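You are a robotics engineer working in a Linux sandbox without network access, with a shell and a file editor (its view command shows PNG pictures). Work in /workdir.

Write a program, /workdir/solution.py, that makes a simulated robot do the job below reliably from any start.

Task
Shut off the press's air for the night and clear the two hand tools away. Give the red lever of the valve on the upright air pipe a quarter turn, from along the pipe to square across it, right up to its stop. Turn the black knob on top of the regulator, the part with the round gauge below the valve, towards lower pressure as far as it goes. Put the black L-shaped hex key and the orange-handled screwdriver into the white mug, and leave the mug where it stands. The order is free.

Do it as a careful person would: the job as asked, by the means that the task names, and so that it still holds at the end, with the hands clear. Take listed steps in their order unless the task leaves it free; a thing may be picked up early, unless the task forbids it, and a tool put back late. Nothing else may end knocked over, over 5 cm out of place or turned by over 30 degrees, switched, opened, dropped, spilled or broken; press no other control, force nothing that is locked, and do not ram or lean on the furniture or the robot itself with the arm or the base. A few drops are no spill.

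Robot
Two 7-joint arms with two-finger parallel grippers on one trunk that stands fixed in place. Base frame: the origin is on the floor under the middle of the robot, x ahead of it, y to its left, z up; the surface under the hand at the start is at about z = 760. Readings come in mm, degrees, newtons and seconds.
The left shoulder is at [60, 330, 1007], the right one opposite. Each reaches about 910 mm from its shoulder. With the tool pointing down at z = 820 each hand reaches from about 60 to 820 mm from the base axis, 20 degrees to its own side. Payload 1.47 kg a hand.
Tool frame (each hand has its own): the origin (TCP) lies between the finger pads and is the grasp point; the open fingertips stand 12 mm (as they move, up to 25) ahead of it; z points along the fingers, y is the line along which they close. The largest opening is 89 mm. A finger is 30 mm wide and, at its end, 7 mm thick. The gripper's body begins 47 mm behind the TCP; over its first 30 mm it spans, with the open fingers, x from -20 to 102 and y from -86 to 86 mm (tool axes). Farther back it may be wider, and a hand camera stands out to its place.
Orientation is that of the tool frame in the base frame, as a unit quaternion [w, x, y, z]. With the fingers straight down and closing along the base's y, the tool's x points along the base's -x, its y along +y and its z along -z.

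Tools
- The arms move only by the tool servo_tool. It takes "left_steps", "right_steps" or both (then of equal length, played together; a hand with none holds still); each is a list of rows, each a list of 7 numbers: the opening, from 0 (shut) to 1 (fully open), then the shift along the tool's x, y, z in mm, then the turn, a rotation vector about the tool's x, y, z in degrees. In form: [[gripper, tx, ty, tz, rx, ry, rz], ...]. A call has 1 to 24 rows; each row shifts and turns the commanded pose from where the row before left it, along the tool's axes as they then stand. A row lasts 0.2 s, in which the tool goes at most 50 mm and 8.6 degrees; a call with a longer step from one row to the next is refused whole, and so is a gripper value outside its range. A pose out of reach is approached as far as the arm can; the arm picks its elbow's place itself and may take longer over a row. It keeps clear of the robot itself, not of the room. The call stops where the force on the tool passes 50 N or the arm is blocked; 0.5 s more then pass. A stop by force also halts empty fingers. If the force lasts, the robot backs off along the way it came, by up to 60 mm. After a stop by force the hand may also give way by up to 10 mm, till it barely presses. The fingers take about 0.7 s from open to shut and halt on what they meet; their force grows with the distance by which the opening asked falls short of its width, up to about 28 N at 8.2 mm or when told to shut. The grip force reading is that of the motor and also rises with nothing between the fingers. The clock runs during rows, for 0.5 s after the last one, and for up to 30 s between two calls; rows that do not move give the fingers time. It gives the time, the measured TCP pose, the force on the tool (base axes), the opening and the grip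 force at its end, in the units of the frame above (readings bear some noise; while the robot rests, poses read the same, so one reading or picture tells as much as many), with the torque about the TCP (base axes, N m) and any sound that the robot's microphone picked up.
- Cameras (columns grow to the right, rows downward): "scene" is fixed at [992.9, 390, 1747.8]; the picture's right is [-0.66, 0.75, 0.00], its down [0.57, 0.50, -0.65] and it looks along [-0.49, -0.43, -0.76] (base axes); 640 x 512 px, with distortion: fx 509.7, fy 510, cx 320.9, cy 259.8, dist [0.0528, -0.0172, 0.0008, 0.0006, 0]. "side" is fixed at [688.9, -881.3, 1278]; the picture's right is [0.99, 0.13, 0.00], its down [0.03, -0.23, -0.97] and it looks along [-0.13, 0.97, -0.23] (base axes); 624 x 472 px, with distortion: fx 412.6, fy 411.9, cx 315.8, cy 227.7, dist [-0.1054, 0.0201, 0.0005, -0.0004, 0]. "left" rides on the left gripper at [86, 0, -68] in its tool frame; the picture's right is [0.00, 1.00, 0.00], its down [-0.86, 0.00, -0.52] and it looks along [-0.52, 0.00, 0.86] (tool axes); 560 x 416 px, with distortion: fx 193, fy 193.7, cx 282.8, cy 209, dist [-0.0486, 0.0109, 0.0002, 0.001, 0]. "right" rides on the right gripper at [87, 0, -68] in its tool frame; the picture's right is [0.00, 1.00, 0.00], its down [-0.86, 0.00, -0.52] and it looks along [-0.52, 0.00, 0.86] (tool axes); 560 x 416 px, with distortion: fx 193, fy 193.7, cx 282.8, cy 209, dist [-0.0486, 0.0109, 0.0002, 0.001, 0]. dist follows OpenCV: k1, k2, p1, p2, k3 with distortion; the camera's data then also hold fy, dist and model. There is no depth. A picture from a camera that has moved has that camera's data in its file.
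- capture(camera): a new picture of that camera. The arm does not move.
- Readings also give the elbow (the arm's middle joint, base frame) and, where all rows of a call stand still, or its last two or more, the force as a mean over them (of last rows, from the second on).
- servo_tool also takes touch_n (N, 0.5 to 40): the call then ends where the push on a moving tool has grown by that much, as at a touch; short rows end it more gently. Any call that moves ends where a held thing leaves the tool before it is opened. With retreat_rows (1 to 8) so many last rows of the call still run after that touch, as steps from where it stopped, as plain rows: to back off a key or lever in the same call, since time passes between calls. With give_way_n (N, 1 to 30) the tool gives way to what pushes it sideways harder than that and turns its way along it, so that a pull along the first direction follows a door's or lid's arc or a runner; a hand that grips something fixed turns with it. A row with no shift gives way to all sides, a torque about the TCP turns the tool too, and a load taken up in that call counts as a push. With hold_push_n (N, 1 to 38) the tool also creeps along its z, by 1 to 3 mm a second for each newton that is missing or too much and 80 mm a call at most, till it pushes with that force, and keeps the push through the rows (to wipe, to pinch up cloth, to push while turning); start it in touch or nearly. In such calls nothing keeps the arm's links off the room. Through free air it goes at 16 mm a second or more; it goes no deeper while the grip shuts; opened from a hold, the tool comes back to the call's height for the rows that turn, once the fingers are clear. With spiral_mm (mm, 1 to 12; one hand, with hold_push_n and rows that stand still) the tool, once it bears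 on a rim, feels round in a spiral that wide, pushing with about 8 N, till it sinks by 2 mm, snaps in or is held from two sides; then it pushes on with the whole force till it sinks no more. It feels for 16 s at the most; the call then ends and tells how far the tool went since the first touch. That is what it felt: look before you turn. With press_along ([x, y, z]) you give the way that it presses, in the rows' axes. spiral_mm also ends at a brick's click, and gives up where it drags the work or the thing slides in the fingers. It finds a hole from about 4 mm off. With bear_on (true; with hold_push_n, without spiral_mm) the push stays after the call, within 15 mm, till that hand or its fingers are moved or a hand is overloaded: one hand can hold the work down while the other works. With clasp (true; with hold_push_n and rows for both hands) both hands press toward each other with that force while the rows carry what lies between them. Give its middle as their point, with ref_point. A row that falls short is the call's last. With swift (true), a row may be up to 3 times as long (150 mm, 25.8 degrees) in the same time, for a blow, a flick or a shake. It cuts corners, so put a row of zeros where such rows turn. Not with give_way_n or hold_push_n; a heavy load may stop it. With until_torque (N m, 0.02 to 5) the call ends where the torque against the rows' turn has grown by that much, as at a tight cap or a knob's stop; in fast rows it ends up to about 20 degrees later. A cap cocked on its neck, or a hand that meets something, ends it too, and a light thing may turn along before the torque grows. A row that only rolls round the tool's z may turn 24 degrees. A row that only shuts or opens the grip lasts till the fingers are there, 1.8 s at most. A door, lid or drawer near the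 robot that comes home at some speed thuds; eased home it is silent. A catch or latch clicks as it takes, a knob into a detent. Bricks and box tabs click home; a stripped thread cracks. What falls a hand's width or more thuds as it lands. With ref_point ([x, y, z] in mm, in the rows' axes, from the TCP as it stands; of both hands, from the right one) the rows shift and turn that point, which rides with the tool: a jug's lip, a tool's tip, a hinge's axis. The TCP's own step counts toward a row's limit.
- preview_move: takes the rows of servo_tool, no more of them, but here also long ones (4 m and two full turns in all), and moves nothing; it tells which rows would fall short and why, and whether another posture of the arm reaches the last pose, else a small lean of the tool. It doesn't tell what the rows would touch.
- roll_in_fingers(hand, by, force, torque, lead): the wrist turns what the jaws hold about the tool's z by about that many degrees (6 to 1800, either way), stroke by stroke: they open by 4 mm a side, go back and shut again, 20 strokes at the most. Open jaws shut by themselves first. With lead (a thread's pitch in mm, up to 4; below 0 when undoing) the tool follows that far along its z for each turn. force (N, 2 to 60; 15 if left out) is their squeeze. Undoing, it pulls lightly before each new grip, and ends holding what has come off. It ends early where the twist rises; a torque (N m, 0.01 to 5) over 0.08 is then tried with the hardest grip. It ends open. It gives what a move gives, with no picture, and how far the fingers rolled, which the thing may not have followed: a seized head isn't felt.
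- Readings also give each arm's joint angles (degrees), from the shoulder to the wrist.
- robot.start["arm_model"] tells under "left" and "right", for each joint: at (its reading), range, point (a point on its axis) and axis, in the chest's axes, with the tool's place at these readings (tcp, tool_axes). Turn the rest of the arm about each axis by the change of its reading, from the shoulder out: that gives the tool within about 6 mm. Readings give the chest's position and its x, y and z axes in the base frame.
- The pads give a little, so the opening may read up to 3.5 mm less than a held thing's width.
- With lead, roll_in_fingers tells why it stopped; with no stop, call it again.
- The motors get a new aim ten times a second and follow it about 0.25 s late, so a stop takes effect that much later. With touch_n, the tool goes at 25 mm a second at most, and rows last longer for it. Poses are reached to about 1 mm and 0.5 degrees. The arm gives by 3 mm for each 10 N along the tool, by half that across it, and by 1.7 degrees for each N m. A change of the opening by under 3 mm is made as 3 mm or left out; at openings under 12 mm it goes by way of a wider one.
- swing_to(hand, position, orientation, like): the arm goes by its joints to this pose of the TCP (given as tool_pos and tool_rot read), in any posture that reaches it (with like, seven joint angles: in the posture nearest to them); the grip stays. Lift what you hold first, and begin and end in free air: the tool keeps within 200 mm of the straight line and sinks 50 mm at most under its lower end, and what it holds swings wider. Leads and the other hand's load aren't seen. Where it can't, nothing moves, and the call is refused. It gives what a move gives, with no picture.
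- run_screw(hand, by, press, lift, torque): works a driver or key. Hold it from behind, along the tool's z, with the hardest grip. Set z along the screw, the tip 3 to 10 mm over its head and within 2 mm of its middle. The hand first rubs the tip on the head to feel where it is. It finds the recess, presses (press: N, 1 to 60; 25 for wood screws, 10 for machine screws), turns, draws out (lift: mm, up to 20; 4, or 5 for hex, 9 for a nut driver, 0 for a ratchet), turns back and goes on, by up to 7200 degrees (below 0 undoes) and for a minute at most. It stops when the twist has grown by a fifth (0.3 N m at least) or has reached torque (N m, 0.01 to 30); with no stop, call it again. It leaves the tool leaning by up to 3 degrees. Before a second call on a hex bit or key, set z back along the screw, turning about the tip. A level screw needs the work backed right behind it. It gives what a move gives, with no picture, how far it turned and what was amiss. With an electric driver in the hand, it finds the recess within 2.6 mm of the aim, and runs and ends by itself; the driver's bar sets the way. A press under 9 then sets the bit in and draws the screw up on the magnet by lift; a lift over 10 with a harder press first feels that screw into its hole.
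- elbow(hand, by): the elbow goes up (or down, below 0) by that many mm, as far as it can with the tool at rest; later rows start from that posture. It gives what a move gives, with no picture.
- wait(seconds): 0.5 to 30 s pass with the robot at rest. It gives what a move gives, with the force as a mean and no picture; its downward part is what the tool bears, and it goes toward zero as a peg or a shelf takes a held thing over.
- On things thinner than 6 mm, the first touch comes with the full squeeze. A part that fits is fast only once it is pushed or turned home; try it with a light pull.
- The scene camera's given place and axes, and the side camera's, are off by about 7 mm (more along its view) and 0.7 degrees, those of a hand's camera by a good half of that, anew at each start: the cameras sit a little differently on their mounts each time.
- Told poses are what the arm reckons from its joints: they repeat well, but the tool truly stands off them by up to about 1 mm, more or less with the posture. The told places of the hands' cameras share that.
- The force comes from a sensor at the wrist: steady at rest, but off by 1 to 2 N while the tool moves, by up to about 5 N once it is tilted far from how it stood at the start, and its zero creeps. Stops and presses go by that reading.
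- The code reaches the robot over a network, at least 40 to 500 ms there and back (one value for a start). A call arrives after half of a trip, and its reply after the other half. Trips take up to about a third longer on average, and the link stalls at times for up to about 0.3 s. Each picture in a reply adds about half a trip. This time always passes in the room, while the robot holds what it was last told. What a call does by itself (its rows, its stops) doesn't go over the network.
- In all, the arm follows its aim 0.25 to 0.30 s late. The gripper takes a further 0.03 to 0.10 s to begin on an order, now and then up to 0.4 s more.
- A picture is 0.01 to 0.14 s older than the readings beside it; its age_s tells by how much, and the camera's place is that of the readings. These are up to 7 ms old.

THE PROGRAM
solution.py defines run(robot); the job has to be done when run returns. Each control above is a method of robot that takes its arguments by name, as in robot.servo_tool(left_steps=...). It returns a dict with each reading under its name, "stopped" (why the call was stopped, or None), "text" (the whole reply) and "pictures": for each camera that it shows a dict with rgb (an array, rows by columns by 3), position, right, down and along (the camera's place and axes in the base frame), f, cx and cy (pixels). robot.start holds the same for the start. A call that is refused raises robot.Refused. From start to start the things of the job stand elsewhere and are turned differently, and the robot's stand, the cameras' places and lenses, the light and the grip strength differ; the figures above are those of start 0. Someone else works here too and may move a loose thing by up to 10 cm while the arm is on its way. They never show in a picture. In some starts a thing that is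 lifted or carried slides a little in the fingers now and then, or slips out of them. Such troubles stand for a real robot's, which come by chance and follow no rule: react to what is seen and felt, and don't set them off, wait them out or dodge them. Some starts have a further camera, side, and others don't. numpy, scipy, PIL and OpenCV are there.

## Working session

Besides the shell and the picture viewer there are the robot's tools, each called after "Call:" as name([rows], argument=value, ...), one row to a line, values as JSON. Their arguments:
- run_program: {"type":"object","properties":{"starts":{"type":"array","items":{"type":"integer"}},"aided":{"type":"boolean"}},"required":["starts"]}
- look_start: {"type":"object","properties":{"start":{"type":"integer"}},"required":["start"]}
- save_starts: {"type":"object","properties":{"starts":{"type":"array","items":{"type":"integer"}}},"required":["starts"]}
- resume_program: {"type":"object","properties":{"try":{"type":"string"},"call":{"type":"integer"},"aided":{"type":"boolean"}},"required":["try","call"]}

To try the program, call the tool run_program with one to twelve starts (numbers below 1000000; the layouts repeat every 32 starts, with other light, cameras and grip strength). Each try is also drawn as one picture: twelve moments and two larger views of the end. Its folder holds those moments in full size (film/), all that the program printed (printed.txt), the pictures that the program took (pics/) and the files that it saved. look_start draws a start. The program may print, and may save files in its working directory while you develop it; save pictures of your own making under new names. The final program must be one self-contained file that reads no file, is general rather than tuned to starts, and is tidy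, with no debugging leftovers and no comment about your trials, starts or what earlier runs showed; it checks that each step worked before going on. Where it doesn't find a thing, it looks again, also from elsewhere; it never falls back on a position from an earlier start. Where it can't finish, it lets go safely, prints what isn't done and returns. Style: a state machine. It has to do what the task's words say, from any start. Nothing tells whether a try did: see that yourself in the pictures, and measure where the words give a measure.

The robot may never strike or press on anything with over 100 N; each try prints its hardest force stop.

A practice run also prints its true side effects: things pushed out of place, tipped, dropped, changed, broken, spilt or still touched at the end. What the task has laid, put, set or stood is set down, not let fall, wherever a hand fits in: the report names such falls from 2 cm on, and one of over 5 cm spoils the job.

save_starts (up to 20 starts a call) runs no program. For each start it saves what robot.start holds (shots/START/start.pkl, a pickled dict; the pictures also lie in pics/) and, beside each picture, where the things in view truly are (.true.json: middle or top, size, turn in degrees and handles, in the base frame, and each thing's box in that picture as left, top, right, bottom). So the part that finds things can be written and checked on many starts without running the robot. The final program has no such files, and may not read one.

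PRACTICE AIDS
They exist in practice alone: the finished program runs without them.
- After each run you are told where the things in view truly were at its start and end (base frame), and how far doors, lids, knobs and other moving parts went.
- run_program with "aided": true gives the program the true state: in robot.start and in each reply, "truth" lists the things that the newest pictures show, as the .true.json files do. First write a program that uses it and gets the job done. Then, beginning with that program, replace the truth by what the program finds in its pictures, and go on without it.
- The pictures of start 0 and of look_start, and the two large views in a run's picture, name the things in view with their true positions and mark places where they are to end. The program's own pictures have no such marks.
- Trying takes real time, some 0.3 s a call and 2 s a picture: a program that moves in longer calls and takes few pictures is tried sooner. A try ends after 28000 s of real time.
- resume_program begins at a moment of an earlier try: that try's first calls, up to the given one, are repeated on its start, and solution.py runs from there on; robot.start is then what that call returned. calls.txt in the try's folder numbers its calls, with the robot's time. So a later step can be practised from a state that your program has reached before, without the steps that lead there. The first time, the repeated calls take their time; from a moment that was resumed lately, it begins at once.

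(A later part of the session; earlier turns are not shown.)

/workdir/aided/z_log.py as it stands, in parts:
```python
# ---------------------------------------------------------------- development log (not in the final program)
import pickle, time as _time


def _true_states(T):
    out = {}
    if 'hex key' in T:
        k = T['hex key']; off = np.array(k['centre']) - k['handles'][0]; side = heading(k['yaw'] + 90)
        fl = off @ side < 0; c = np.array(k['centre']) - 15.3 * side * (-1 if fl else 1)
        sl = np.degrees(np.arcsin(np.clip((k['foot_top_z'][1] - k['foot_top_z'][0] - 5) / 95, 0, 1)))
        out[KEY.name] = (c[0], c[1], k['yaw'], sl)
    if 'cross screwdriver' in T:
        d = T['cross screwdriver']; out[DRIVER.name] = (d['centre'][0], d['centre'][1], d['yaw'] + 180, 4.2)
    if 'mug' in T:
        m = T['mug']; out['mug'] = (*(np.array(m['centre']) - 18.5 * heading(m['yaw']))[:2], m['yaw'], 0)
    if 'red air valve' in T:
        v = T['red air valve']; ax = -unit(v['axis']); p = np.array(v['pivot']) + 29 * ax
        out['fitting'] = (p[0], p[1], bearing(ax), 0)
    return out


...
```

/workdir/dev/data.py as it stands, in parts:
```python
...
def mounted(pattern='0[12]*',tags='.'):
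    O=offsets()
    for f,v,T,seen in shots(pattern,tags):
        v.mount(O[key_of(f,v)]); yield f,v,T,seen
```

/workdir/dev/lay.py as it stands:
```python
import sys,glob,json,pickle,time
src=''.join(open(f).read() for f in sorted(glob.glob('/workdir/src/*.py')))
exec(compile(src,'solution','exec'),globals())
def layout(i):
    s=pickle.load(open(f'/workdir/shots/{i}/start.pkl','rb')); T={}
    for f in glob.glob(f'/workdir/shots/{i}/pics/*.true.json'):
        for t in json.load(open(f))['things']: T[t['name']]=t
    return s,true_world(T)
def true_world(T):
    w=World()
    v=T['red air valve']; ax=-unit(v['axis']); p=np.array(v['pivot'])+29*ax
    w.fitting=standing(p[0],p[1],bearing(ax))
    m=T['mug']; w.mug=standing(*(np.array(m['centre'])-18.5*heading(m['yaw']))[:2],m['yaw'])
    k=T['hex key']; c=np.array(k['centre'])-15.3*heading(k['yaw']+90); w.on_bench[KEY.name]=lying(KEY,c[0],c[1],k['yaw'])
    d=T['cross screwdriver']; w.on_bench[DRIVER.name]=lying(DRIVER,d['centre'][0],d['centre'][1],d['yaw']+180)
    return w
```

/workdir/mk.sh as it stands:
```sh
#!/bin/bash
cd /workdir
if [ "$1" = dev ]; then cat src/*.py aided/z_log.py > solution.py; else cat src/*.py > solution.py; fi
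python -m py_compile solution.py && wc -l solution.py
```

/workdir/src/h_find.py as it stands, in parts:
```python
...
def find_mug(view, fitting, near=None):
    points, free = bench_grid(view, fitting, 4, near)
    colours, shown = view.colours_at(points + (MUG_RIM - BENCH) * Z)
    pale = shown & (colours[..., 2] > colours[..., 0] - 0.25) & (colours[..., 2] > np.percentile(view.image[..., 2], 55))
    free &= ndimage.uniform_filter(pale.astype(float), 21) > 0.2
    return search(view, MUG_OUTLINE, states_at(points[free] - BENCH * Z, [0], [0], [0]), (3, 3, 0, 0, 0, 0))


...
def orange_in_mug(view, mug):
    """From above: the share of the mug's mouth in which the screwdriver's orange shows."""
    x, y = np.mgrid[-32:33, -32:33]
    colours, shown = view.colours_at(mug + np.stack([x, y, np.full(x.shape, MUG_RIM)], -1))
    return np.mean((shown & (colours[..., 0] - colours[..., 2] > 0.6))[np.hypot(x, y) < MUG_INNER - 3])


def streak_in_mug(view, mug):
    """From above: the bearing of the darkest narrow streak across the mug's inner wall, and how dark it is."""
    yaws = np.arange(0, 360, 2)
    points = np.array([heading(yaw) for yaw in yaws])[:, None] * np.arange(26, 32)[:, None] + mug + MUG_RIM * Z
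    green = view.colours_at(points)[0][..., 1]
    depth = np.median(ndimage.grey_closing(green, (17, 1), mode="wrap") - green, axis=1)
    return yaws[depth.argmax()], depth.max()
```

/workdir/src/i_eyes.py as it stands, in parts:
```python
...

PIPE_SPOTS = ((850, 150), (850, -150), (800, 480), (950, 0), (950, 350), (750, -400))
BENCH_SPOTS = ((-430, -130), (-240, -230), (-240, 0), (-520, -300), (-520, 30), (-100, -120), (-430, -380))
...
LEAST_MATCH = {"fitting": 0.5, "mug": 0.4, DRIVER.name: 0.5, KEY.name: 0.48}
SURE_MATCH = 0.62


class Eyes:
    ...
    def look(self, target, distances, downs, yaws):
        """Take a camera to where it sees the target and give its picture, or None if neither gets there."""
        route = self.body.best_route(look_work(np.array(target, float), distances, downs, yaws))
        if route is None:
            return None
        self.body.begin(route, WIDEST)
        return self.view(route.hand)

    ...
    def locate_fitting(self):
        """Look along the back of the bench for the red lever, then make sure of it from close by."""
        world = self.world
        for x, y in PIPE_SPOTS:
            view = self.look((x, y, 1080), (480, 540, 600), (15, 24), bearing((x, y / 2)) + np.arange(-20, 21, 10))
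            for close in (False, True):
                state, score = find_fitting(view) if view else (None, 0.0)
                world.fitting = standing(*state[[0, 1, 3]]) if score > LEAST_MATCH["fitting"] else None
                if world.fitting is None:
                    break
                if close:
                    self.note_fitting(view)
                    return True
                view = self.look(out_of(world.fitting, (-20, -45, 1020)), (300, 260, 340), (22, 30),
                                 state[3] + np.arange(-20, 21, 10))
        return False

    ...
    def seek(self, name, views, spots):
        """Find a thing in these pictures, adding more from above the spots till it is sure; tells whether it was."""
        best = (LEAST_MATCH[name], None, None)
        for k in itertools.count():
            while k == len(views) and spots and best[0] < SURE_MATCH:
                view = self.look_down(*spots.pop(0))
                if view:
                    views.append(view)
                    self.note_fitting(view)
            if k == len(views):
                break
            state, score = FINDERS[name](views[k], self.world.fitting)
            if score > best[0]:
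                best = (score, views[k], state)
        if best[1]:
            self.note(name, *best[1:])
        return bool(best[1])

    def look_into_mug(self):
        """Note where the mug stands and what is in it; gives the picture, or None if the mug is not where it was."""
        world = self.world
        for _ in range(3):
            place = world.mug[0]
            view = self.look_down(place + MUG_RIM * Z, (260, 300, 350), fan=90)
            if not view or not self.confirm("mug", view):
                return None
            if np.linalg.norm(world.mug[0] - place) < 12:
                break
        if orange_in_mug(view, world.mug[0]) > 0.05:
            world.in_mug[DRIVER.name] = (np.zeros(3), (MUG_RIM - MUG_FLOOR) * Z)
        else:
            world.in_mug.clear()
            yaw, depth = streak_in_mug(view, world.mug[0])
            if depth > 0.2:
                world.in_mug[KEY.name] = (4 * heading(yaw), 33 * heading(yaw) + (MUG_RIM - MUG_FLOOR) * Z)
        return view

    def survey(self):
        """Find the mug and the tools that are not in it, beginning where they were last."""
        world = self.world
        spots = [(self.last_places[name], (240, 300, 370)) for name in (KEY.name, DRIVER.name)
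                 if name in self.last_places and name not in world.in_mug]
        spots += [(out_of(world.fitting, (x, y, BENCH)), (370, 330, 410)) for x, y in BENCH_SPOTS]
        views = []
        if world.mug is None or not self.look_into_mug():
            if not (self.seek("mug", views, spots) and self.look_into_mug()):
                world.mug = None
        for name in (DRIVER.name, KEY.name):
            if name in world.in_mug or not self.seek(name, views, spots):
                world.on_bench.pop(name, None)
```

View /workdir/v/m.png

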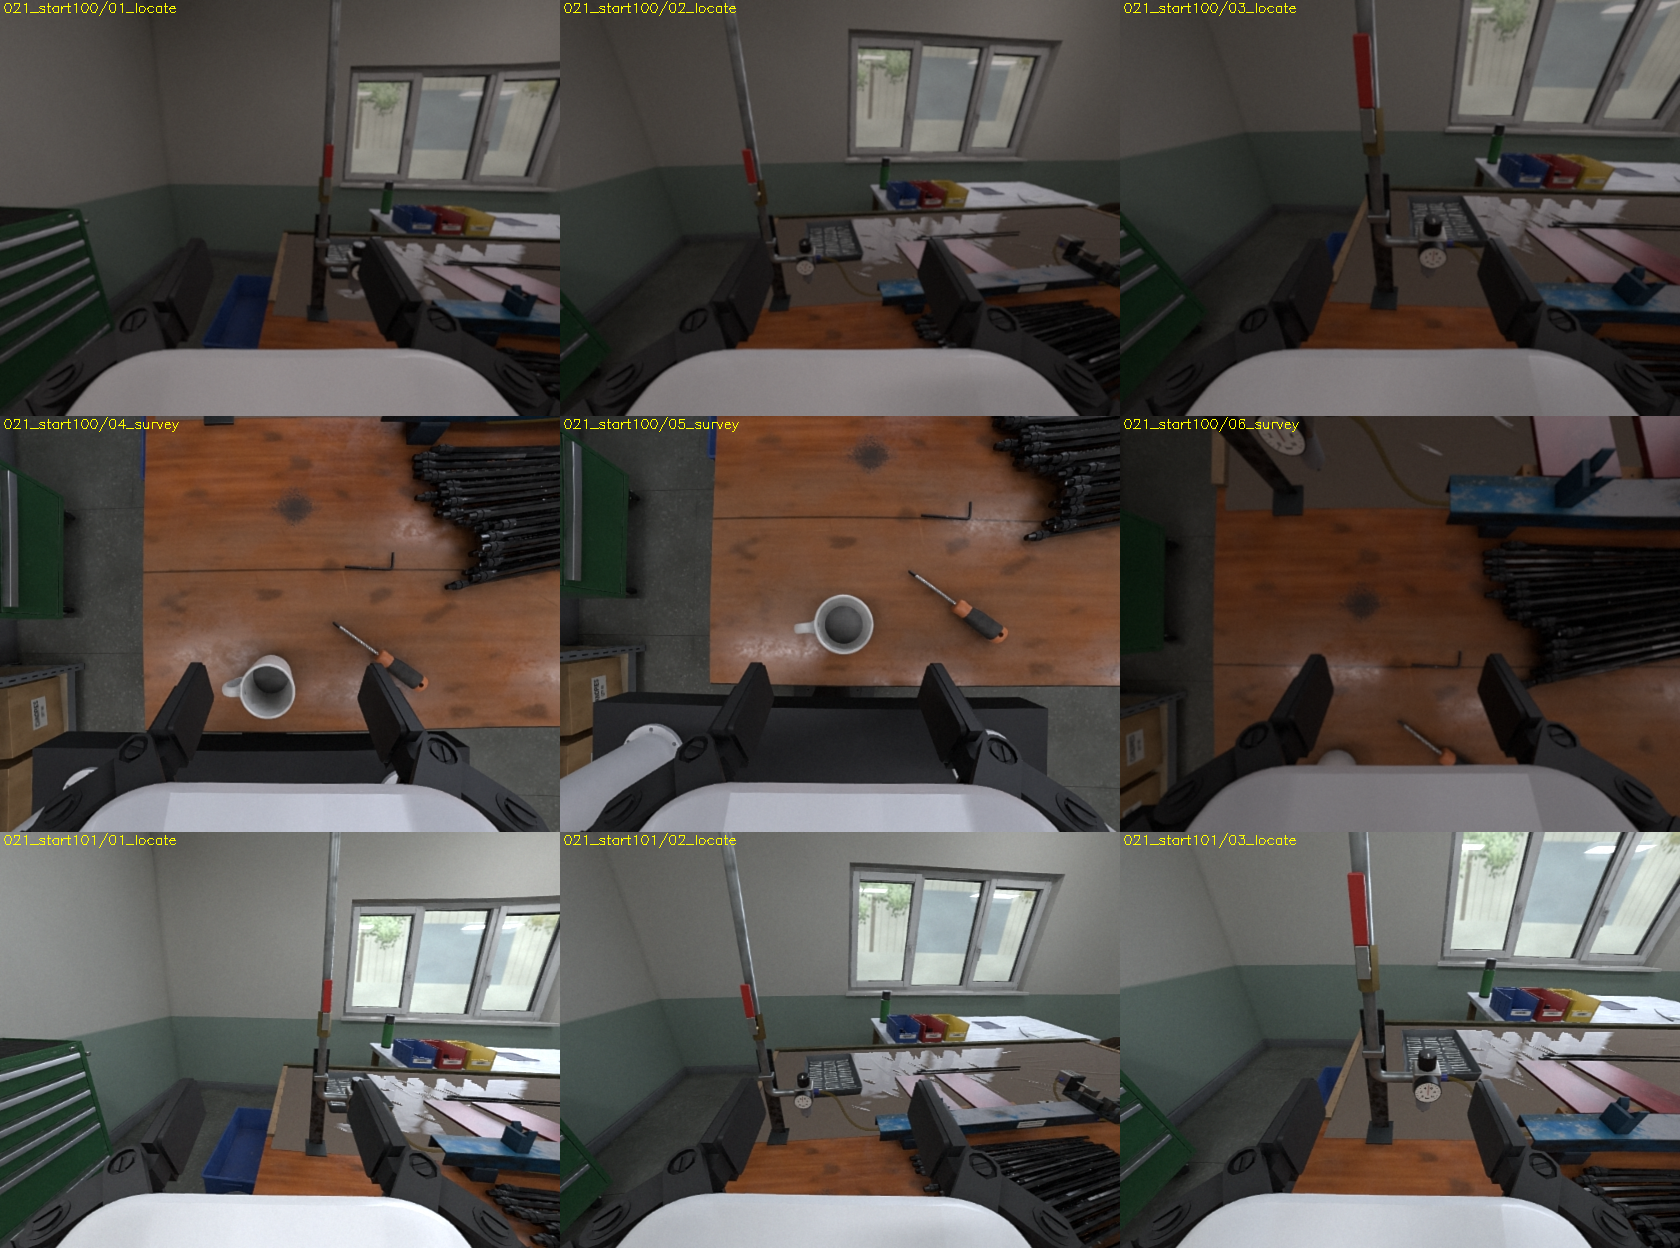

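```bash
cd /workdir; cat > sub.py <<'E'
def sub(f,a,b):
    f='/workdir/src/'+f if '/' not in f else f
    s=open(f).read(); assert s.count(a)==1,(f,a,s.count(a)); open(f,'w').write(s.replace(a,b))
E
python - <<'E'
from sub import sub
sub('i_eyes.py','SURE_MATCH = 0.62\n','SURE_MARGIN = 0.12\n')
sub('i_eyes.py','best[0] < SURE_MATCH','best[0] < LEAST_MATCH[name] + SURE_MARGIN')
sub('i_eyes.py','self.look((x, y, 1080), (480, 540, 600), (15, 24),','self.look((x, y, 930), (520, 580, 640), (26, 34),')
sub('i_eyes.py','((850, 150), (850, -150), (800, 480),','((850, 100), (800, 430), (850, -200),')
sub('i_eyes.py','''        views = []
        if world.mug is None or not self.look_into_mug():
            if not (self.seek("mug", views, spots) and self.look_into_mug()):
                world.mug = None
''','''        views = []
        view = world.mug and self.look_into_mug()
        view = view or self.seek("mug", views, spots) and self.look_into_mug()
        if view:
            views.append(view)
        else:
            world.mug, world.in_mug = None, {}
''')
sub('i_eyes.py','depth > 0.2:','depth > 0.17:')
sub('/workdir/aided/z_log.py',"d['yaw'] + 180, 4.2)","d['yaw'] + 180, -4.2)")
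sub('/workdir/aided/z_log.py',"import pickle, time as _time","import pickle, time as _time\nnp.set_printoptions(suppress=True)")
E
./mk.sh dev; cd dev; export OMP_NUM_THREADS=1; cat > t.py <<'E'
from data import *
for f,v,T,seen in mounted('0[12][3890]*','mug'):
    w=true_world(T)
    if np.linalg.norm((v.eye-w.mug[0])[:2])>200: continue
    st,sc=find_mug(v,w.fitting,w.mug[0])
    print(f,round(sc,2),np.round(streak_in_mug(v,st[:3]),2),round(orange_in_mug(v,st[:3]),3),T['hex key']['tilt'])
E
python t.py | sort -k4 | awk '{printf "%s | ", $0; if (NR%2==0) print ""}'
```

```text
1813 solution.py
020_start28/19_mugscr 0.86 [220.     0.06] 0.171 76 | 013_start27/22_mugscr 0.75 [198.     0.09] 0.07 70 | 
019_start25/32_mugscr 0.83 [154.     0.18] 0.19 0 | 020_start18/20_mugscr 0.85 [178.     0.21] 0.191 79 | 
013_start6/35_mugscr 0.83 [140.     0.25] 0.082 0 | 013_start18/30_mugscr 0.79 [198.     0.26] 0.082 63 | 
018_start20/19_mugscr 0.79 [248.     0.27] 0.088 74 | 020_start18/12_mughex 0.89 [174.     0.28] 0.0 80 | 
018_start25/19_mugscr 0.82 [342.     0.28] 0.085 59 | 013_start25/33_mugscr 0.84 [318.     0.29] 0.087 180 | 
018_start30/17_mugscr 0.79 [242.     0.33] 0.096 71 | 019_start18/14_mughex 0.9 [180.     0.35] 0.0 78 | 
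018_start18/20_mugscr 0.8 [152.     0.36] 0.089 67 | 020_start2/23_mugscr 0.83 [304.     0.36] 0.158 77 | 
019_start2/16_mughex 0.89 [172.     0.41] 0.0 103 | 019_start2/28_mugscr 0.85 [174.     0.41] 0.142 103 | 
020_start25/17_mugscr 0.79 [334.     0.42] 0.194 88 | 019_start10/12_mughex 0.93 [238.     0.44] 0.0 79 | 
019_start10/17_mugscr 0.91 [238.     0.48] 0.2 83 | 018_start30/12_mughex 0.9 [220.     0.49] 0.0 71 | 
013_start28/24_mugscr 0.8 [160.     0.49] 0.084 77 | 020_start26/19_mugscr 0.83 [338.     0.52] 0.155 80 | 
018_start28/12_mughex 0.91 [238.     0.54] 0.0 68 | 018_start2/12_mughex 0.91 [192.     0.54] 0.0 74 | 
020_start10/10_mughex 0.92 [246.     0.54] 0.0 77 | 018_start2/17_mugscr 0.81 [192.     0.54] 0.088 74 | 
018_start16/14_mughex 0.92 [168.     0.55] 0.0 76 | 020_start25/12_mughex 0.9 [338.     0.55] 0.0 80 | 
013_start28/17_mughex 0.91 [160.     0.56] 0.0 77 | 018_start20/14_mughex 0.93 [242.     0.57] 0.0 73 | 
018_start3/19_mugscr 0.85 [148.     0.57] 0.006 67 | 018_start16/19_mugscr 0.73 [168.     0.59] 0.087 76 | 
020_start26/14_mughex 0.89 [146.     0.61] 0.0 80 | 013_start2/21_mughex 0.91 [120.     0.62] 0.0 69 | 
018_start28/17_mugscr 0.81 [236.     0.64] 0.083 68 | 018_start18/12_mughex 0.92 [162.     0.66] 0.0 69 | 
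018_start21/17_mugscr 0.85 [132.     0.67] 0.0 124 | 013_start11/17_mughex 0.89 [168.     0.67] 0.0 75 | 
020_start2/18_mughex 0.9 [302.     0.67] 0.0 77 | 020_start10/15_mugscr 0.87 [258.     0.71] 0.21 78 | 
013_start27/15_mughex 0.93 [218.     0.72] 0.0 70 | 013_start11/26_mugscr 0.73 [136.     0.74] 0.088 68 | 
019_start26/17_mugscr 0.83 [188.     0.79] 0.175 113 | 013_start2/28_mugscr 0.75 [112.    0.1] 0.07 69 | 
013_start26/37_mugscr 0.78 [70.    0.31] 0.085 180 | 019_start27/19_mugscr 0.79 [56.    0.44] 0.175 80 | 
019_start21/23_mugscr 0.82 [66.    0.49] 0.181 101 | 013_start18/23_mughex 0.91 [218.    0.5] 0.0 69 | 
019_start21/18_mughex 0.93 [78.    0.62] 0.0 102 | 020_start21/17_mugscr 0.88 [14.    0.67] 0.17 78 | 
019_start26/12_mughex 0.89 [194.    0.6] 0.0 113 | 019_start27/10_mughex 0.92 [62.    0.77] 0.0 81 | 
019_start24/10_mughex 0.89 [90.    0.79] 0.0 75 | 018_start3/14_mughex 0.93 [146.    0.7] 0.0 67 | 
018_start12/12_mughex 0.92 [98.    0.81] 0.0 71 | 018_start12/17_mugscr 0.74 [96.    0.86] 0.092 70 | 
018_start21/12_mughex 0.94 [130.    0.8] 0.0 123 | 018_start25/14_mughex 0.91 [328.    0.8] 0.0 68 | 
020_start27/10_mughex 0.9 [24.    0.96] 0.0 76 | 020_start27/15_mugscr 0.79 [26.    0.97] 0.166 76 | 
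020_start28/14_mughex 0.9 [66.   0.6] 0.0 76 | 020_start21/12_mughex 0.94 [16.   0.7] 0.0 78 | 
019_start24/15_mugscr 0.78 [90.   0.7] 0.128 75 | 
```

Call:
run_program(starts=[102,103,104,105,107,108,109,110,111,112], aided=true)

```text
start 102: the program ran to its end; ended at 385 s after 200 calls; force stops 0; side effects: none; picture: runs/022_start102/film.png
truly, at the start (base frame, mm): red air valve middle [871.0, -100.0, 1179.0], turned to 0.0 degrees (shut 90.0, open 0.0); pressure knob middle [900.0, -195.0, 971.0], turned to 200.0 degrees (shut 0.0, open 320.0); hex key middle [683.0, -63.0, 762.0], turned 157.0 degrees; mug middle [422.0, -22.0, 807.0], turned 100.0 degrees; cross screwdriver middle [607.0, -231.0, 775.0], turned -149.0 degrees
truly, at the end (base frame, mm): red air valve middle [871.0, -46.0, 1125.0], turned to 90.0 degrees (shut 90.0, open 0.0); pressure knob middle [900.0, -195.0, 971.0], turned to -0.0 degrees (shut 0.0, open 320.0); hex key middle [428.0, -62.0, 813.0], turned 135.0 degrees; mug middle [422.0, -22.0, 807.0], turned 100.0 degrees; cross screwdriver middle [451.0, -47.0, 861.0], turned -37.0 degrees
truly, parts that move: red air valve turns from 90 (shut) to 0 (open) degrees: 0 at the start, 0 to 90 on the way, 90 at the end; pressure knob turns from 0 (shut) to 320 (open) degrees: 200 at the start, -0 to 200.1 on the way, -0 at the end; gauge needle turns from 0 (shut) to 270 (open) degrees: 1.1 at the start, 1.1 to 1.1 on the way, 1.1 at the end

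start 103: the program ran to its end; ended at 302 s after 162 calls; force stops 0; side effects: none; picture: runs/022_start103/film.png
truly, at the start (base frame, mm): red air valve middle [821.0, 50.0, 1179.0], turned to 0.0 degrees (shut 90.0, open 0.0); pressure knob middle [850.0, -45.0, 971.0], turned to 200.0 degrees (shut 0.0, open 320.0); hex key middle [638.0, 146.0, 762.0], turned -84.0 degrees; mug middle [355.0, 69.0, 807.0], turned -99.0 degrees; cross screwdriver middle [554.0, -146.0, 775.0], turned 37.0 degrees
truly, at the end (base frame, mm): red air valve middle [821.0, 104.0, 1125.0], turned to 90.0 degrees (shut 90.0, open 0.0); pressure knob middle [850.0, -45.0, 971.0], turned to -0.0 degrees (shut 0.0, open 320.0); hex key middle [360.0, 104.0, 814.0], turned -97.0 degrees; mug middle [356.0, 70.0, 807.0], turned -97.0 degrees; cross screwdriver middle [342.0, 104.0, 864.0], turned 118.0 degrees
truly, parts that move: red air valve turns from 90 (shut) to 0 (open) degrees: 0 at the start, 0 to 90 on the way, 90 at the end; pressure knob turns from 0 (shut) to 320 (open) degrees: 200 at the start, -0 to 200 on the way, -0 at the end; gauge needle turns from 0 (shut) to 270 (open) degrees: 135 at the start, 1.1 to 135 on the way, 1.1 at the end

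start 104: the program ran to its end; ended at 307 s after 169 calls; force stops 0; side effects: none; picture: runs/022_start104/film.png
truly, at the start (base frame, mm): red air valve middle [871.0, 200.0, 1179.0], turned to 0.0 degrees (shut 90.0, open 0.0); pressure knob middle [900.0, 105.0, 971.0], turned to 200.0 degrees (shut 0.0, open 320.0); hex key middle [599.0, 146.0, 762.0], turned -106.0 degrees; mug middle [336.0, 241.0, 807.0], turned 85.0 degrees; cross screwdriver middle [480.0, -130.0, 775.0], turned 41.0 degrees
truly, at the end (base frame, mm): red air valve middle [871.0, 254.0, 1125.0], turned to 90.0 degrees (shut 90.0, open 0.0); pressure knob middle [900.0, 105.0, 971.0], turned to -0.0 degrees (shut 0.0, open 320.0); hex key middle [350.0, 227.0, 814.0], turned -141.0 degrees; mug middle [336.0, 241.0, 807.0], turned 85.0 degrees; cross screwdriver middle [337.0, 246.0, 863.0], turned 71.0 degrees
truly, parts that move: red air valve turns from 90 (shut) to 0 (open) degrees: 0 at the start, 0 to 90 on the way, 90 at the end; pressure knob turns from 0 (shut) to 320 (open) degrees: 200 at the start, -0 to 200 on the way, -0 at the end; gauge needle turns from 0 (shut) to 270 (open) degrees: 135 at the start, 1.1 to 135 on the way, 1.1 at the end

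start 105: the program ran to its end; ended at 439 s after 211 calls; force stops 0; side effects: none; picture: runs/022_start105/film.png
truly, at the start (base frame, mm): red air valve middle [821.0, 50.0, 1179.0], turned to 0.0 degrees (shut 90.0, open 0.0); pressure knob middle [850.0, -45.0, 971.0], turned to 200.0 degrees (shut 0.0, open 320.0); hex key middle [505.0, -280.0, 762.0], turned -51.0 degrees; mug middle [301.0, -140.0, 807.0], turned -96.0 degrees; cross screwdriver middle [405.0, -403.0, 775.0], turned 91.0 degrees
truly, at the end (base frame, mm): red air valve middle [821.0, 104.0, 1125.0], turned to 90.0 degrees (shut 90.0, open 0.0); pressure knob middle [850.0, -45.0, 971.0], turned to 0.0 degrees (shut 0.0, open 320.0); hex key middle [285.0, -126.0, 815.0], turned 40.0 degrees; mug middle [301.0, -140.0, 807.0], turned -96.0 degrees; cross screwdriver middle [287.0, -105.0, 862.0], turned 141.0 degrees
truly, parts that move: red air valve turns from 90 (shut) to 0 (open) degrees: 0 at the start, 0 to 90 on the way, 90 at the end; pressure knob turns from 0 (shut) to 320 (open) degrees: 200 at the start, -0 to 200 on the way, 0 at the end; gauge needle turns from 0 (shut) to 270 (open) degrees: 1.1 at the start, 1.1 to 1.1 on the way, 1.1 at the end

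start 107: the program ran to its end; ended at 553 s after 260 calls; force stops 0; side effects: none; picture: runs/022_start107/film.png
truly, at the start (base frame, mm): red air valve middle [821.0, 250.0, 1179.0], turned to 0.0 degrees (shut 90.0, open 0.0); pressure knob middle [850.0, 155.0, 971.0], turned to 200.0 degrees (shut 0.0, open 320.0); hex key middle [689.0, -53.0, 762.0], turned -167.0 degrees; mug middle [271.0, 169.0, 807.0], turned -135.0 degrees; cross screwdriver middle [806.0, 12.0, 775.0], turned 105.0 degrees
truly, at the end (base frame, mm): red air valve middle [821.0, 304.0, 1125.0], turned to 90.0 degrees (shut 90.0, open 0.0); pressure knob middle [850.0, 155.0, 971.0], turned to -0.0 degrees (shut 0.0, open 320.0); hex key middle [275.0, 165.0, 814.0], turned 98.0 degrees; mug middle [271.0, 169.0, 807.0], turned -135.0 degrees; cross screwdriver middle [269.0, 164.0, 864.0], turned -127.0 degrees
truly, parts that move: red air valve turns from 90 (shut) to 0 (open) degrees: 0 at the start, 0 to 90 on the way, 90 at the end; pressure knob turns from 0 (shut) to 320 (open) degrees: 200 at the start, -0 to 200 on the way, -0 at the end; gauge needle turns from 0 (shut) to 270 (open) degrees: 135 at the start, 1.1 to 135 on the way, 1.1 at the end

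start 108: the program ran to its end; ended at 441 s after 237 calls; force stops 0; side effects: none; picture: runs/022_start108/film.png
truly, at the start (base frame, mm): red air valve middle [821.0, 250.0, 1179.0], turned to 0.0 degrees (shut 90.0, open 0.0); pressure knob middle [850.0, 155.0, 971.0], turned to 200.0 degrees (shut 0.0, open 320.0); hex key middle [752.0, 36.0, 762.0], turned -174.0 degrees; mug middle [283.0, 291.0, 807.0], turned 164.0 degrees; cross screwdriver middle [449.0, -124.0, 775.0], turned -1.0 degrees
truly, at the end (base frame, mm): red air valve middle [821.0, 304.0, 1125.0], turned to 90.0 degrees (shut 90.0, open 0.0); pressure knob middle [850.0, 155.0, 971.0], turned to -0.0 degrees (shut 0.0, open 320.0); hex key middle [316.0, 306.0, 813.0], turned -96.0 degrees; mug middle [283.0, 291.0, 807.0], turned 166.0 degrees; cross screwdriver middle [314.0, 305.0, 864.0], turned 67.0 degrees
truly, parts that move: red air valve turns from 90 (shut) to 0 (open) degrees: 0 at the start, 0 to 90 on the way, 90 at the end; pressure knob turns from 0 (shut) to 320 (open) degrees: 200 at the start, -0 to 200.3 on the way, -0 at the end; gauge needle turns from 0 (shut) to 270 (open) degrees: 135 at the start, 1.1 to 135 on the way, 1.1 at the end

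start 109: the program ran to its end; ended at 369 s after 181 calls; force stops 0; side effects: none; picture: runs/022_start109/film.png
truly, at the start (base frame, mm): red air valve middle [821.0, 50.0, 1179.0], turned to 0.0 degrees (shut 90.0, open 0.0); pressure knob middle [850.0, -45.0, 971.0], turned to 200.0 degrees (shut 0.0, open 320.0); hex key middle [661.0, -28.0, 762.0], turned 156.0 degrees; mug middle [315.0, -184.0, 807.0], turned -108.0 degrees; cross screwdriver middle [499.0, -1.0, 775.0], turned 84.0 degrees
truly, at the end (base frame, mm): red air valve middle [821.0, 104.0, 1125.0], turned to 90.0 degrees (shut 90.0, open 0.0); pressure knob middle [850.0, -45.0, 971.0], turned to -0.0 degrees (shut 0.0, open 320.0); hex key middle [310.0, -151.0, 814.0], turned -35.0 degrees; mug middle [315.0, -184.0, 807.0], turned -108.0 degrees; cross screwdriver middle [306.0, -151.0, 865.0], turned 150.0 degrees
truly, parts that move: red air valve turns from 90 (shut) to 0 (open) degrees: 0 at the start, 0 to 90 on the way, 90 at the end; pressure knob turns from 0 (shut) to 320 (open) degrees: 200 at the start, -0 to 200 on the way, -0 at the end; gauge needle turns from 0 (shut) to 270 (open) degrees: 135 at the start, 1.1 to 135 on the way, 1.1 at the end

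start 110: the program ran to its end; ended at 402 s after 229 calls; force stops 0; side effects: none; picture: runs/022_start110/film.png
truly, at the start (base frame, mm): red air valve middle [821.0, 50.0, 1179.0], turned to 0.0 degrees (shut 90.0, open 0.0); pressure knob middle [850.0, -45.0, 971.0], turned to 200.0 degrees (shut 0.0, open 320.0); hex key middle [614.0, -150.0, 762.0], turned 155.0 degrees; mug middle [441.0, 80.0, 807.0], turned -172.0 degrees; cross screwdriver middle [275.0, -130.0, 775.0], turned -57.0 degrees
truly, at the end (base frame, mm): red air valve middle [821.0, 104.0, 1125.0], turned to 90.0 degrees (shut 90.0, open 0.0); pressure knob middle [850.0, -45.0, 971.0], turned to 0.1 degrees (shut 0.0, open 320.0); hex key middle [479.0, 87.0, 813.0], turned 178.0 degrees; mug middle [441.0, 80.0, 807.0], turned -172.0 degrees; cross screwdriver middle [461.0, 58.0, 862.0], turned -81.0 degrees
truly, parts that move: red air valve turns from 90 (shut) to 0 (open) degrees: 0 at the start, 0 to 90 on the way, 90 at the end; pressure knob turns from 0 (shut) to 320 (open) degrees: 200 at the start, 0 to 200 on the way, 0.1 at the end; gauge needle turns from 0 (shut) to 270 (open) degrees: 135 at the start, 1.1 to 135 on the way, 1.1 at the end

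start 111: the program ran to its end; ended at 324 s after 179 calls; force stops 0; side effects: none; picture: runs/022_start111/film.png
truly, at the start (base frame, mm): red air valve middle [821.0, 100.0, 1179.0], turned to 0.0 degrees (shut 90.0, open 0.0); pressure knob middle [850.0, 5.0, 971.0], turned to 200.0 degrees (shut 0.0, open 320.0); hex key middle [755.0, 48.0, 762.0], turned 132.0 degrees; mug middle [248.0, 25.0, 807.0], turned -90.0 degrees; cross screwdriver middle [478.0, -95.0, 775.0], turned 112.0 degrees
truly, at the end (base frame, mm): red air valve middle [821.0, 154.0, 1125.0], turned to 90.0 degrees (shut 90.0, open 0.0); pressure knob middle [850.0, 5.0, 971.0], turned to 0.0 degrees (shut 0.0, open 320.0); hex key middle [227.0, 46.0, 814.0], turned 18.0 degrees; mug middle [248.0, 25.0, 807.0], turned -90.0 degrees; cross screwdriver middle [228.0, 54.0, 862.0], turned 156.0 degrees
truly, parts that move: red air valve turns from 90 (shut) to 0 (open) degrees: 0 at the start, 0 to 90 on the way, 90 at the end; pressure knob turns from 0 (shut) to 320 (open) degrees: 200 at the start, -0 to 200 on the way, 0 at the end; gauge needle turns from 0 (shut) to 270 (open) degrees: 1.1 at the start, 1.1 to 1.1 on the way, 1.1 at the end

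start 112: the program ran to its end; ended at 688 s after 426 calls; force stops 0; side effects: none; picture: runs/022_start112/film.png
truly, at the start (base frame, mm): red air valve middle [821.0, 250.0, 1179.0], turned to 0.0 degrees (shut 90.0, open 0.0); pressure knob middle [850.0, 155.0, 971.0], turned to 200.0 degrees (shut 0.0, open 320.0); hex key middle [681.0, -51.0, 762.0], turned 22.0 degrees; mug middle [335.0, 306.0, 807.0], turned 39.0 degrees; cross screwdriver middle [496.0, 209.0, 775.0], turned 115.0 degrees
truly, at the end (base frame, mm): red air valve middle [821.0, 304.0, 1125.0], turned to 90.0 degrees (shut 90.0, open 0.0); pressure knob middle [850.0, 155.0, 971.0], turned to -0.0 degrees (shut 0.0, open 320.0); hex key middle [681.0, -51.0, 762.0], turned 22.0 degrees; mug middle [335.0, 306.0, 807.0], turned 39.0 degrees; cross screwdriver middle [318.0, 270.0, 865.0], turned -112.0 degrees
truly, parts that move: red air valve turns from 90 (shut) to 0 (open) degrees: 0 at the start, 0 to 90 on the way, 90 at the end; pressure knob turns from 0 (shut) to 320 (open) degrees: 200 at the start, -0 to 200 on the way, -0 at the end; gauge needle turns from 0 (shut) to 270 (open) degrees: 135 at the start, 1.1 to 135 on the way, 1.1 at the end
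```

```bash
cd /workdir; cat > dev/brief.sh <<'E'
#!/bin/bash
for d in /workdir/runs/$1*; do echo "== $(basename $d): $(grep -c 'picture' $d/printed.txt) pictures; $(grep -E '^#.*(SLIDE|STOW|TURN_KNOB|PUSH_LEVER|SURVEY)' $d/printed.txt | awk '{printf "%s ", $4}' | sed 's/TURN_KNOB/K/g; s/PUSH_LEVER/V/g; s/SURVEY/?/g; s/SLIDE/sl/g; s/STOW/ST/g')"; grep -E 'Setback|REFUSED|STOPPED|Not done|Traceback|Error|stays' $d/printed.txt | cut -c1-200; done
E
chmod +x dev/brief.sh; dev/brief.sh 022; grep -v '^     #' runs/022_start112/printed.txt | cut -c1-150 | head -120
```

```text
== 022_start102: 22 pictures; ? K V sl ? sl ST ST ? ST ? ST ? ST ? 
     REFUSED swing_to it found no way there; nothing moved
     REFUSED swing_to it found no way there; nothing moved
     REFUSED swing_to it found no way there; nothing moved
     REFUSED swing_to it found no way there; nothing moved
Setback in 'locate': the right arm found no way to swing.
Setback in 'slide': the hex key slipped out of the fingers.
Setback in 'stow': the screwdriver slipped out of the fingers.
Setback in 'stow': the screwdriver slipped out of the fingers.
Setback in 'stow': the screwdriver slipped out of the fingers.
Setback in 'stow': the right arm found no way to swing.
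== 022_start103: 14 pictures; ? K V sl ST ST 
     REFUSED swing_to it found no way there; nothing moved
     REFUSED swing_to it found no way there; nothing moved
     REFUSED swing_to it found no way there; nothing moved
     REFUSED swing_to it found no way there; nothing moved
Setback in 'locate': the right arm found no way to swing.
== 022_start104: 18 pictures; ? K V sl ST ST 
     REFUSED swing_to it found no way there; nothing moved
     REFUSED swing_to it found no way there; nothing moved
     REFUSED swing_to it found no way there; nothing moved
     REFUSED swing_to it found no way there; nothing moved
Setback in 'locate': the right arm found no way to swing.
== 022_start105: 21 pictures; ? K V sl ST ? sl ? sl ? ST ST 
     REFUSED swing_to it found no way there; nothing moved
     REFUSED swing_to it found no way there; nothing moved
     REFUSED swing_to it found no way there; nothing moved
     REFUSED swing_to it found no way there; nothing moved
Setback in 'locate': the right arm found no way to swing.
Setback in 'stow': the hex key slipped out of the fingers.
Setback in 'slide': the hex key does not lie on the shaft.
Setback in 'slide': the hex key slipped out of the fingers.
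== 022_start107: 44 pictures; ? K V ? ? sl ? sl ST ST 
     REFUSED swing_to it found no way there; nothing moved
     REFUSED swing_to it found no way there; nothing moved
     REFUSED swing_to it found no way there; nothing moved
     REFUSED swing_to it found no way there; nothing moved
Setback in 'locate': the right arm found no way to swing.
Setback in 'approach': the screwdriver is not where it was.
Setback in 'approach': the screwdriver is not where it was.
== 022_start108: 31 pictures; ? K V sl sl sl ? sl ? sl ST ST 
     REFUSED swing_to it found no way there; nothing moved
     REFUSED swing_to it found no way there; nothing moved
     REFUSED swing_to it found no way there; nothing moved
     REFUSED swing_to it found no way there; nothing moved
Setback in 'locate': the right arm found no way to swing.
Setback in 'slide': the hex key does not lie on the shaft.
Setback in 'slide': the hex key slipped out of the fingers.
== 022_start109: 19 pictures; ? K V sl ? sl ST ST 
     REFUSED swing_to it found no way there; nothing moved
     REFUSED swing_to it found no way there; nothing moved
     REFUSED swing_to it found no way there; nothing moved
     REFUSED swing_to it found no way there; nothing moved
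Setback in 'locate': the right arm found no way to swing.
Setback in 'slide': the hex key slipped out of the fingers.
== 022_start110: 31 pictures; ? K V ST ? sl ST ST 
     REFUSED swing_to it found no way there; nothing moved
     REFUSED swing_to it found no way there; nothing moved
     REFUSED swing_to it found no way there; nothing moved
     REFUSED swing_to it found no way there; nothing moved
Setback in 'locate': the right arm found no way to swing.
Setback in 'stow': the hex key slipped out of the fingers.
== 022_start111: 16 pictures; ? K V sl sl ST ST 
     REFUSED swing_to it found no way there; nothing moved
     REFUSED swing_to it found no way there; nothing moved
     REFUSED swing_to it found no way there; nothing moved
     REFUSED swing_to it found no way there; nothing moved
Setback in 'locate': the right arm found no way to swing.
== 022_start112: 62 pictures; ? K V sl sl sl sl sl sl sl sl sl sl sl sl sl sl sl sl sl sl sl sl sl sl sl sl ST 
Not done: the hex key is not in the mug.
        true hex key [681.0, -51.0, 762.0] 22.0 0
        true mug [335.0, 306.0, 807.0] 39.0 0
        true cross screwdriver [496.0, 209.0, 775.0] 115.0 0
#0 t=0 cpu=0 LOCATE 
   picture 01 right
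   camera_offset [[2.72, -3.61, 1.03]]
   find_fitting [[857.47, 252.48, 0.0, -0.7, 0.0, 0.0], 0.8700000047683716]
   picture 02 right
   camera_offset [[2.75, -3.7, 1.02]]
   find_fitting [[851.15, 251.01, 0.0, 0.7, 0.0, 0.0], 0.8600000143051147]
   fitting [851.1 251.    0.7  -0. ] err [1.1 1.  0.7 0. ]
#13 t=17 cpu=1 SURVEY 
   picture 03 left
   camera_offset [[-0.43, -0.81, -0.89]]
   fitting [851.3 250.9   0.5  -0. ] err [1.3 0.9 0.5 0. ]
   find mug 0.22 [322. 296.   0.]
   picture 04 left
   camera_offset [[-0.44, -0.73, -0.84]]
   fitting [852.1 250.7   0.6  -0. ] err [2.1 0.7 0.6 0. ]
   find mug 0.23 [875. 273.   0.]
   picture 05 left
   camera_offset [[-0.44, -0.8, -0.86]]
   fitting [851.7 250.3   0.6  -0. ] err [1.7 0.3 0.6 0. ]
   find mug 0.16 [414. 295.   0.]
   picture 06 left
   camera_offset [[-0.46, -0.79, -0.89]]
   fitting [851.7 250.4   0.5  -0. ] err [1.7 0.4 0.5 0. ]
   find mug 0.43 [322. 297.   0.]
   picture 07 right
   camera_offset [[2.75, -3.67, 0.93]]
   fitting [851.9 250.3   0.4  -0. ] err [1.9 0.3 0.4 0. ]
   find mug 0.85 [322. 295.   0.]
   noted mug [322.3 295.1  39.   -0. ] err [1.7 0.8 0.  0. ]
   picture 08 right
   camera_offset [[2.71, -3.64, 0.89]]
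   find mug 0.93 [322. 295.   0.]
   noted mug [322.  295.3  39.   -0. ] err [1.4 0.9 0.  0. ]
   orange_in_mug [0.0]
   streak_in_mug [188, 0.07000000029802322]
   find screwdriver 0.87 [498. 208. 294.]
   find screwdriver 0.32 [676.  38. 123.]
   find screwdriver 0.88 [496. 208. 295.]
   find screwdriver 0.91 [500. 209. 293.]
   find screwdriver 0.88 [499. 209. 294.]
   find screwdriver 0.90 [499. 209. 294.]
   noted screwdriver [499.6 208.6 -66.6  -4.2] err [ 3.6 -0.4 -1.6  0. ]
   find hex key 0.87 [686. -67.  22.]
   find hex key 0.86 [687. -66.  22.]
   find hex key 0.87 [686. -67.  22.]
   find hex key 0.90 [689. -67.  21.]
   find hex key 0.96 [691. -68.  21.]
   find hex key 0.97 [689. -66.  21.]
   noted hex key [689.3 -66.2  21.   -0. ] err [ 2.6 -1.  -1.   0. ]
#34 t=51 cpu=12 CHOOSE 
#34 t=51 cpu=13 APPROACH knob turn_knob None left n4 cost 5.3
   picture 09 left
   fitting [851.9 250.3   0.4  -0. ] err [1.9 0.3 0.4 0. ]
   find_pointer [None, 0.0]
#43 t=71 cpu=13 TURN_KNOB knob turn_knob None left n4 cost 4.2
   picture 10 left
   fitting [851.9 250.3   0.4  -0. ] err [1.9 0.3 0.4 0. ]
   find_pointer [128.84, 0.949999988079071]
#71 t=125 cpu=13 CHOOSE 
#71 t=125 cpu=14 APPROACH valve push_lever None left n10 cost 2.3
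   picture 11 left
   fitting [851.9 250.3   0.4  -0. ] err [1.9 0.3 0.4 0. ]
   find_pointer [-0.17, 1.0]
#74 t=128 cpu=14 PUSH_LEVER valve push_lever None left n10 cost 1.8
   picture 12 left
   find_pointer [89.66, 1.0]
#92 t=149 cpu=14 CHOOSE 
#92 t=149 cpu=18 APPROACH hex key slide screwdriver left n7 cost 1.5
   picture 13 left
   find screwdriver 0.88 [496. 209. 294.]
   noted screwdriver [496.2 208.8 -65.6  -4.2] err [ 0.2 -0.2 -0.6  0. ]
   find hex key 0.00 None
#95 t=158 cpu=18 SLIDE hex key slide screwdriver left n7 cost 0.9
        true cross screwdriver [531.0, 105.0, 776.0] 114.0 4
   picture 14 left
   find screwdriver 0.90 [530. 105. 293.]
   noted screwdriver [529.7 104.7 -66.6  -4.2] err [ 0.7  0.7 -0.6  0. ]
   find hex key 0.11 [572.  23. 322.]
#106 t=173 cpu=19 CHOOSE 
#106 t=173 cpu=22 APPROACH hex key slide screwdriver left n7 cost 0.8
   picture 15 left
   find screwdriver 0.91 [530. 104. 293.]
   noted screwdriver [529.8 104.  -66.6  -4.2] err [ 0.8  0.  -0.6  0. ]
   find hex key 0.09 [575.  13. 321.]
#108 t=178 cpu=23 SLIDE hex key slide screwdriver left n7 cost 0.8
        true cross screwdriver [563.0, 209.0, 775.0] 114.0 2
   picture 16 left
   find screwdriver 0.92 [563. 209. 293.]
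   noted screwdriver [563.4 208.7 -67.2  -4.2] err [ 0.4 -0.3 -1.2  0. ]
   find hex key 0.00 None
#119 t=193 cpu=23 CHOOSE 
#119 t=193 cpu=26 APPROACH hex key slide screwdriver left n7 cost 1.0
   picture 17 left
   find screwdriver 0.88 [563. 209. 293.]
   noted screwdriver [563.  209.  -66.9  -4.2] err [-0.  -0.  -0.9  0. ]
   find hex key 0.00 None
#121 t=197 cpu=27 SLIDE hex key slide screwdriver left n7 cost 1.0
        true cross screwdriver [552.0, 100.0, 775.0] 114.0 0
   picture 18 left
   find screwdriver 0.92 [552. 100. 293.]
   noted screwdriver [551.7  99.7 -67.   -4.2] err [-0.3 -0.3 -1.   0. ]
   find hex key 0.10 [592.   8. 314.]
#132 t=213 cpu=27 CHOOSE 
#132 t=213 cpu=30 APPROACH hex key slide screwdriver left n7 cost 0.9
   picture 19 left
   find screwdriver 0.92 [552. 100. 293.]
   noted screwdriver [551.8 100.3 -67.2  -4.2] err [-0.2  0.3 -1.2  0. ]
   find hex key 0.00 None
#134 t=218 cpu=31 SLIDE hex key slide screwdriver left n7 cost 0.8
        true cross screwdriver [540.0, 211.0, 776.0] 113.0 6
   picture 20 left
   find screwdriver 0.93 [539. 210. 292.]
   noted screwdriver [539.  210.3 -68.1  -4.2] err [ 0.  -0.7 -0.1  0. ]
   find hex key 0.00 None
#145 t=234 cpu=31 CHOOSE 
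#145 t=234 cpu=34 APPROACH hex key slide screwdriver left n7 cost 0.9
```

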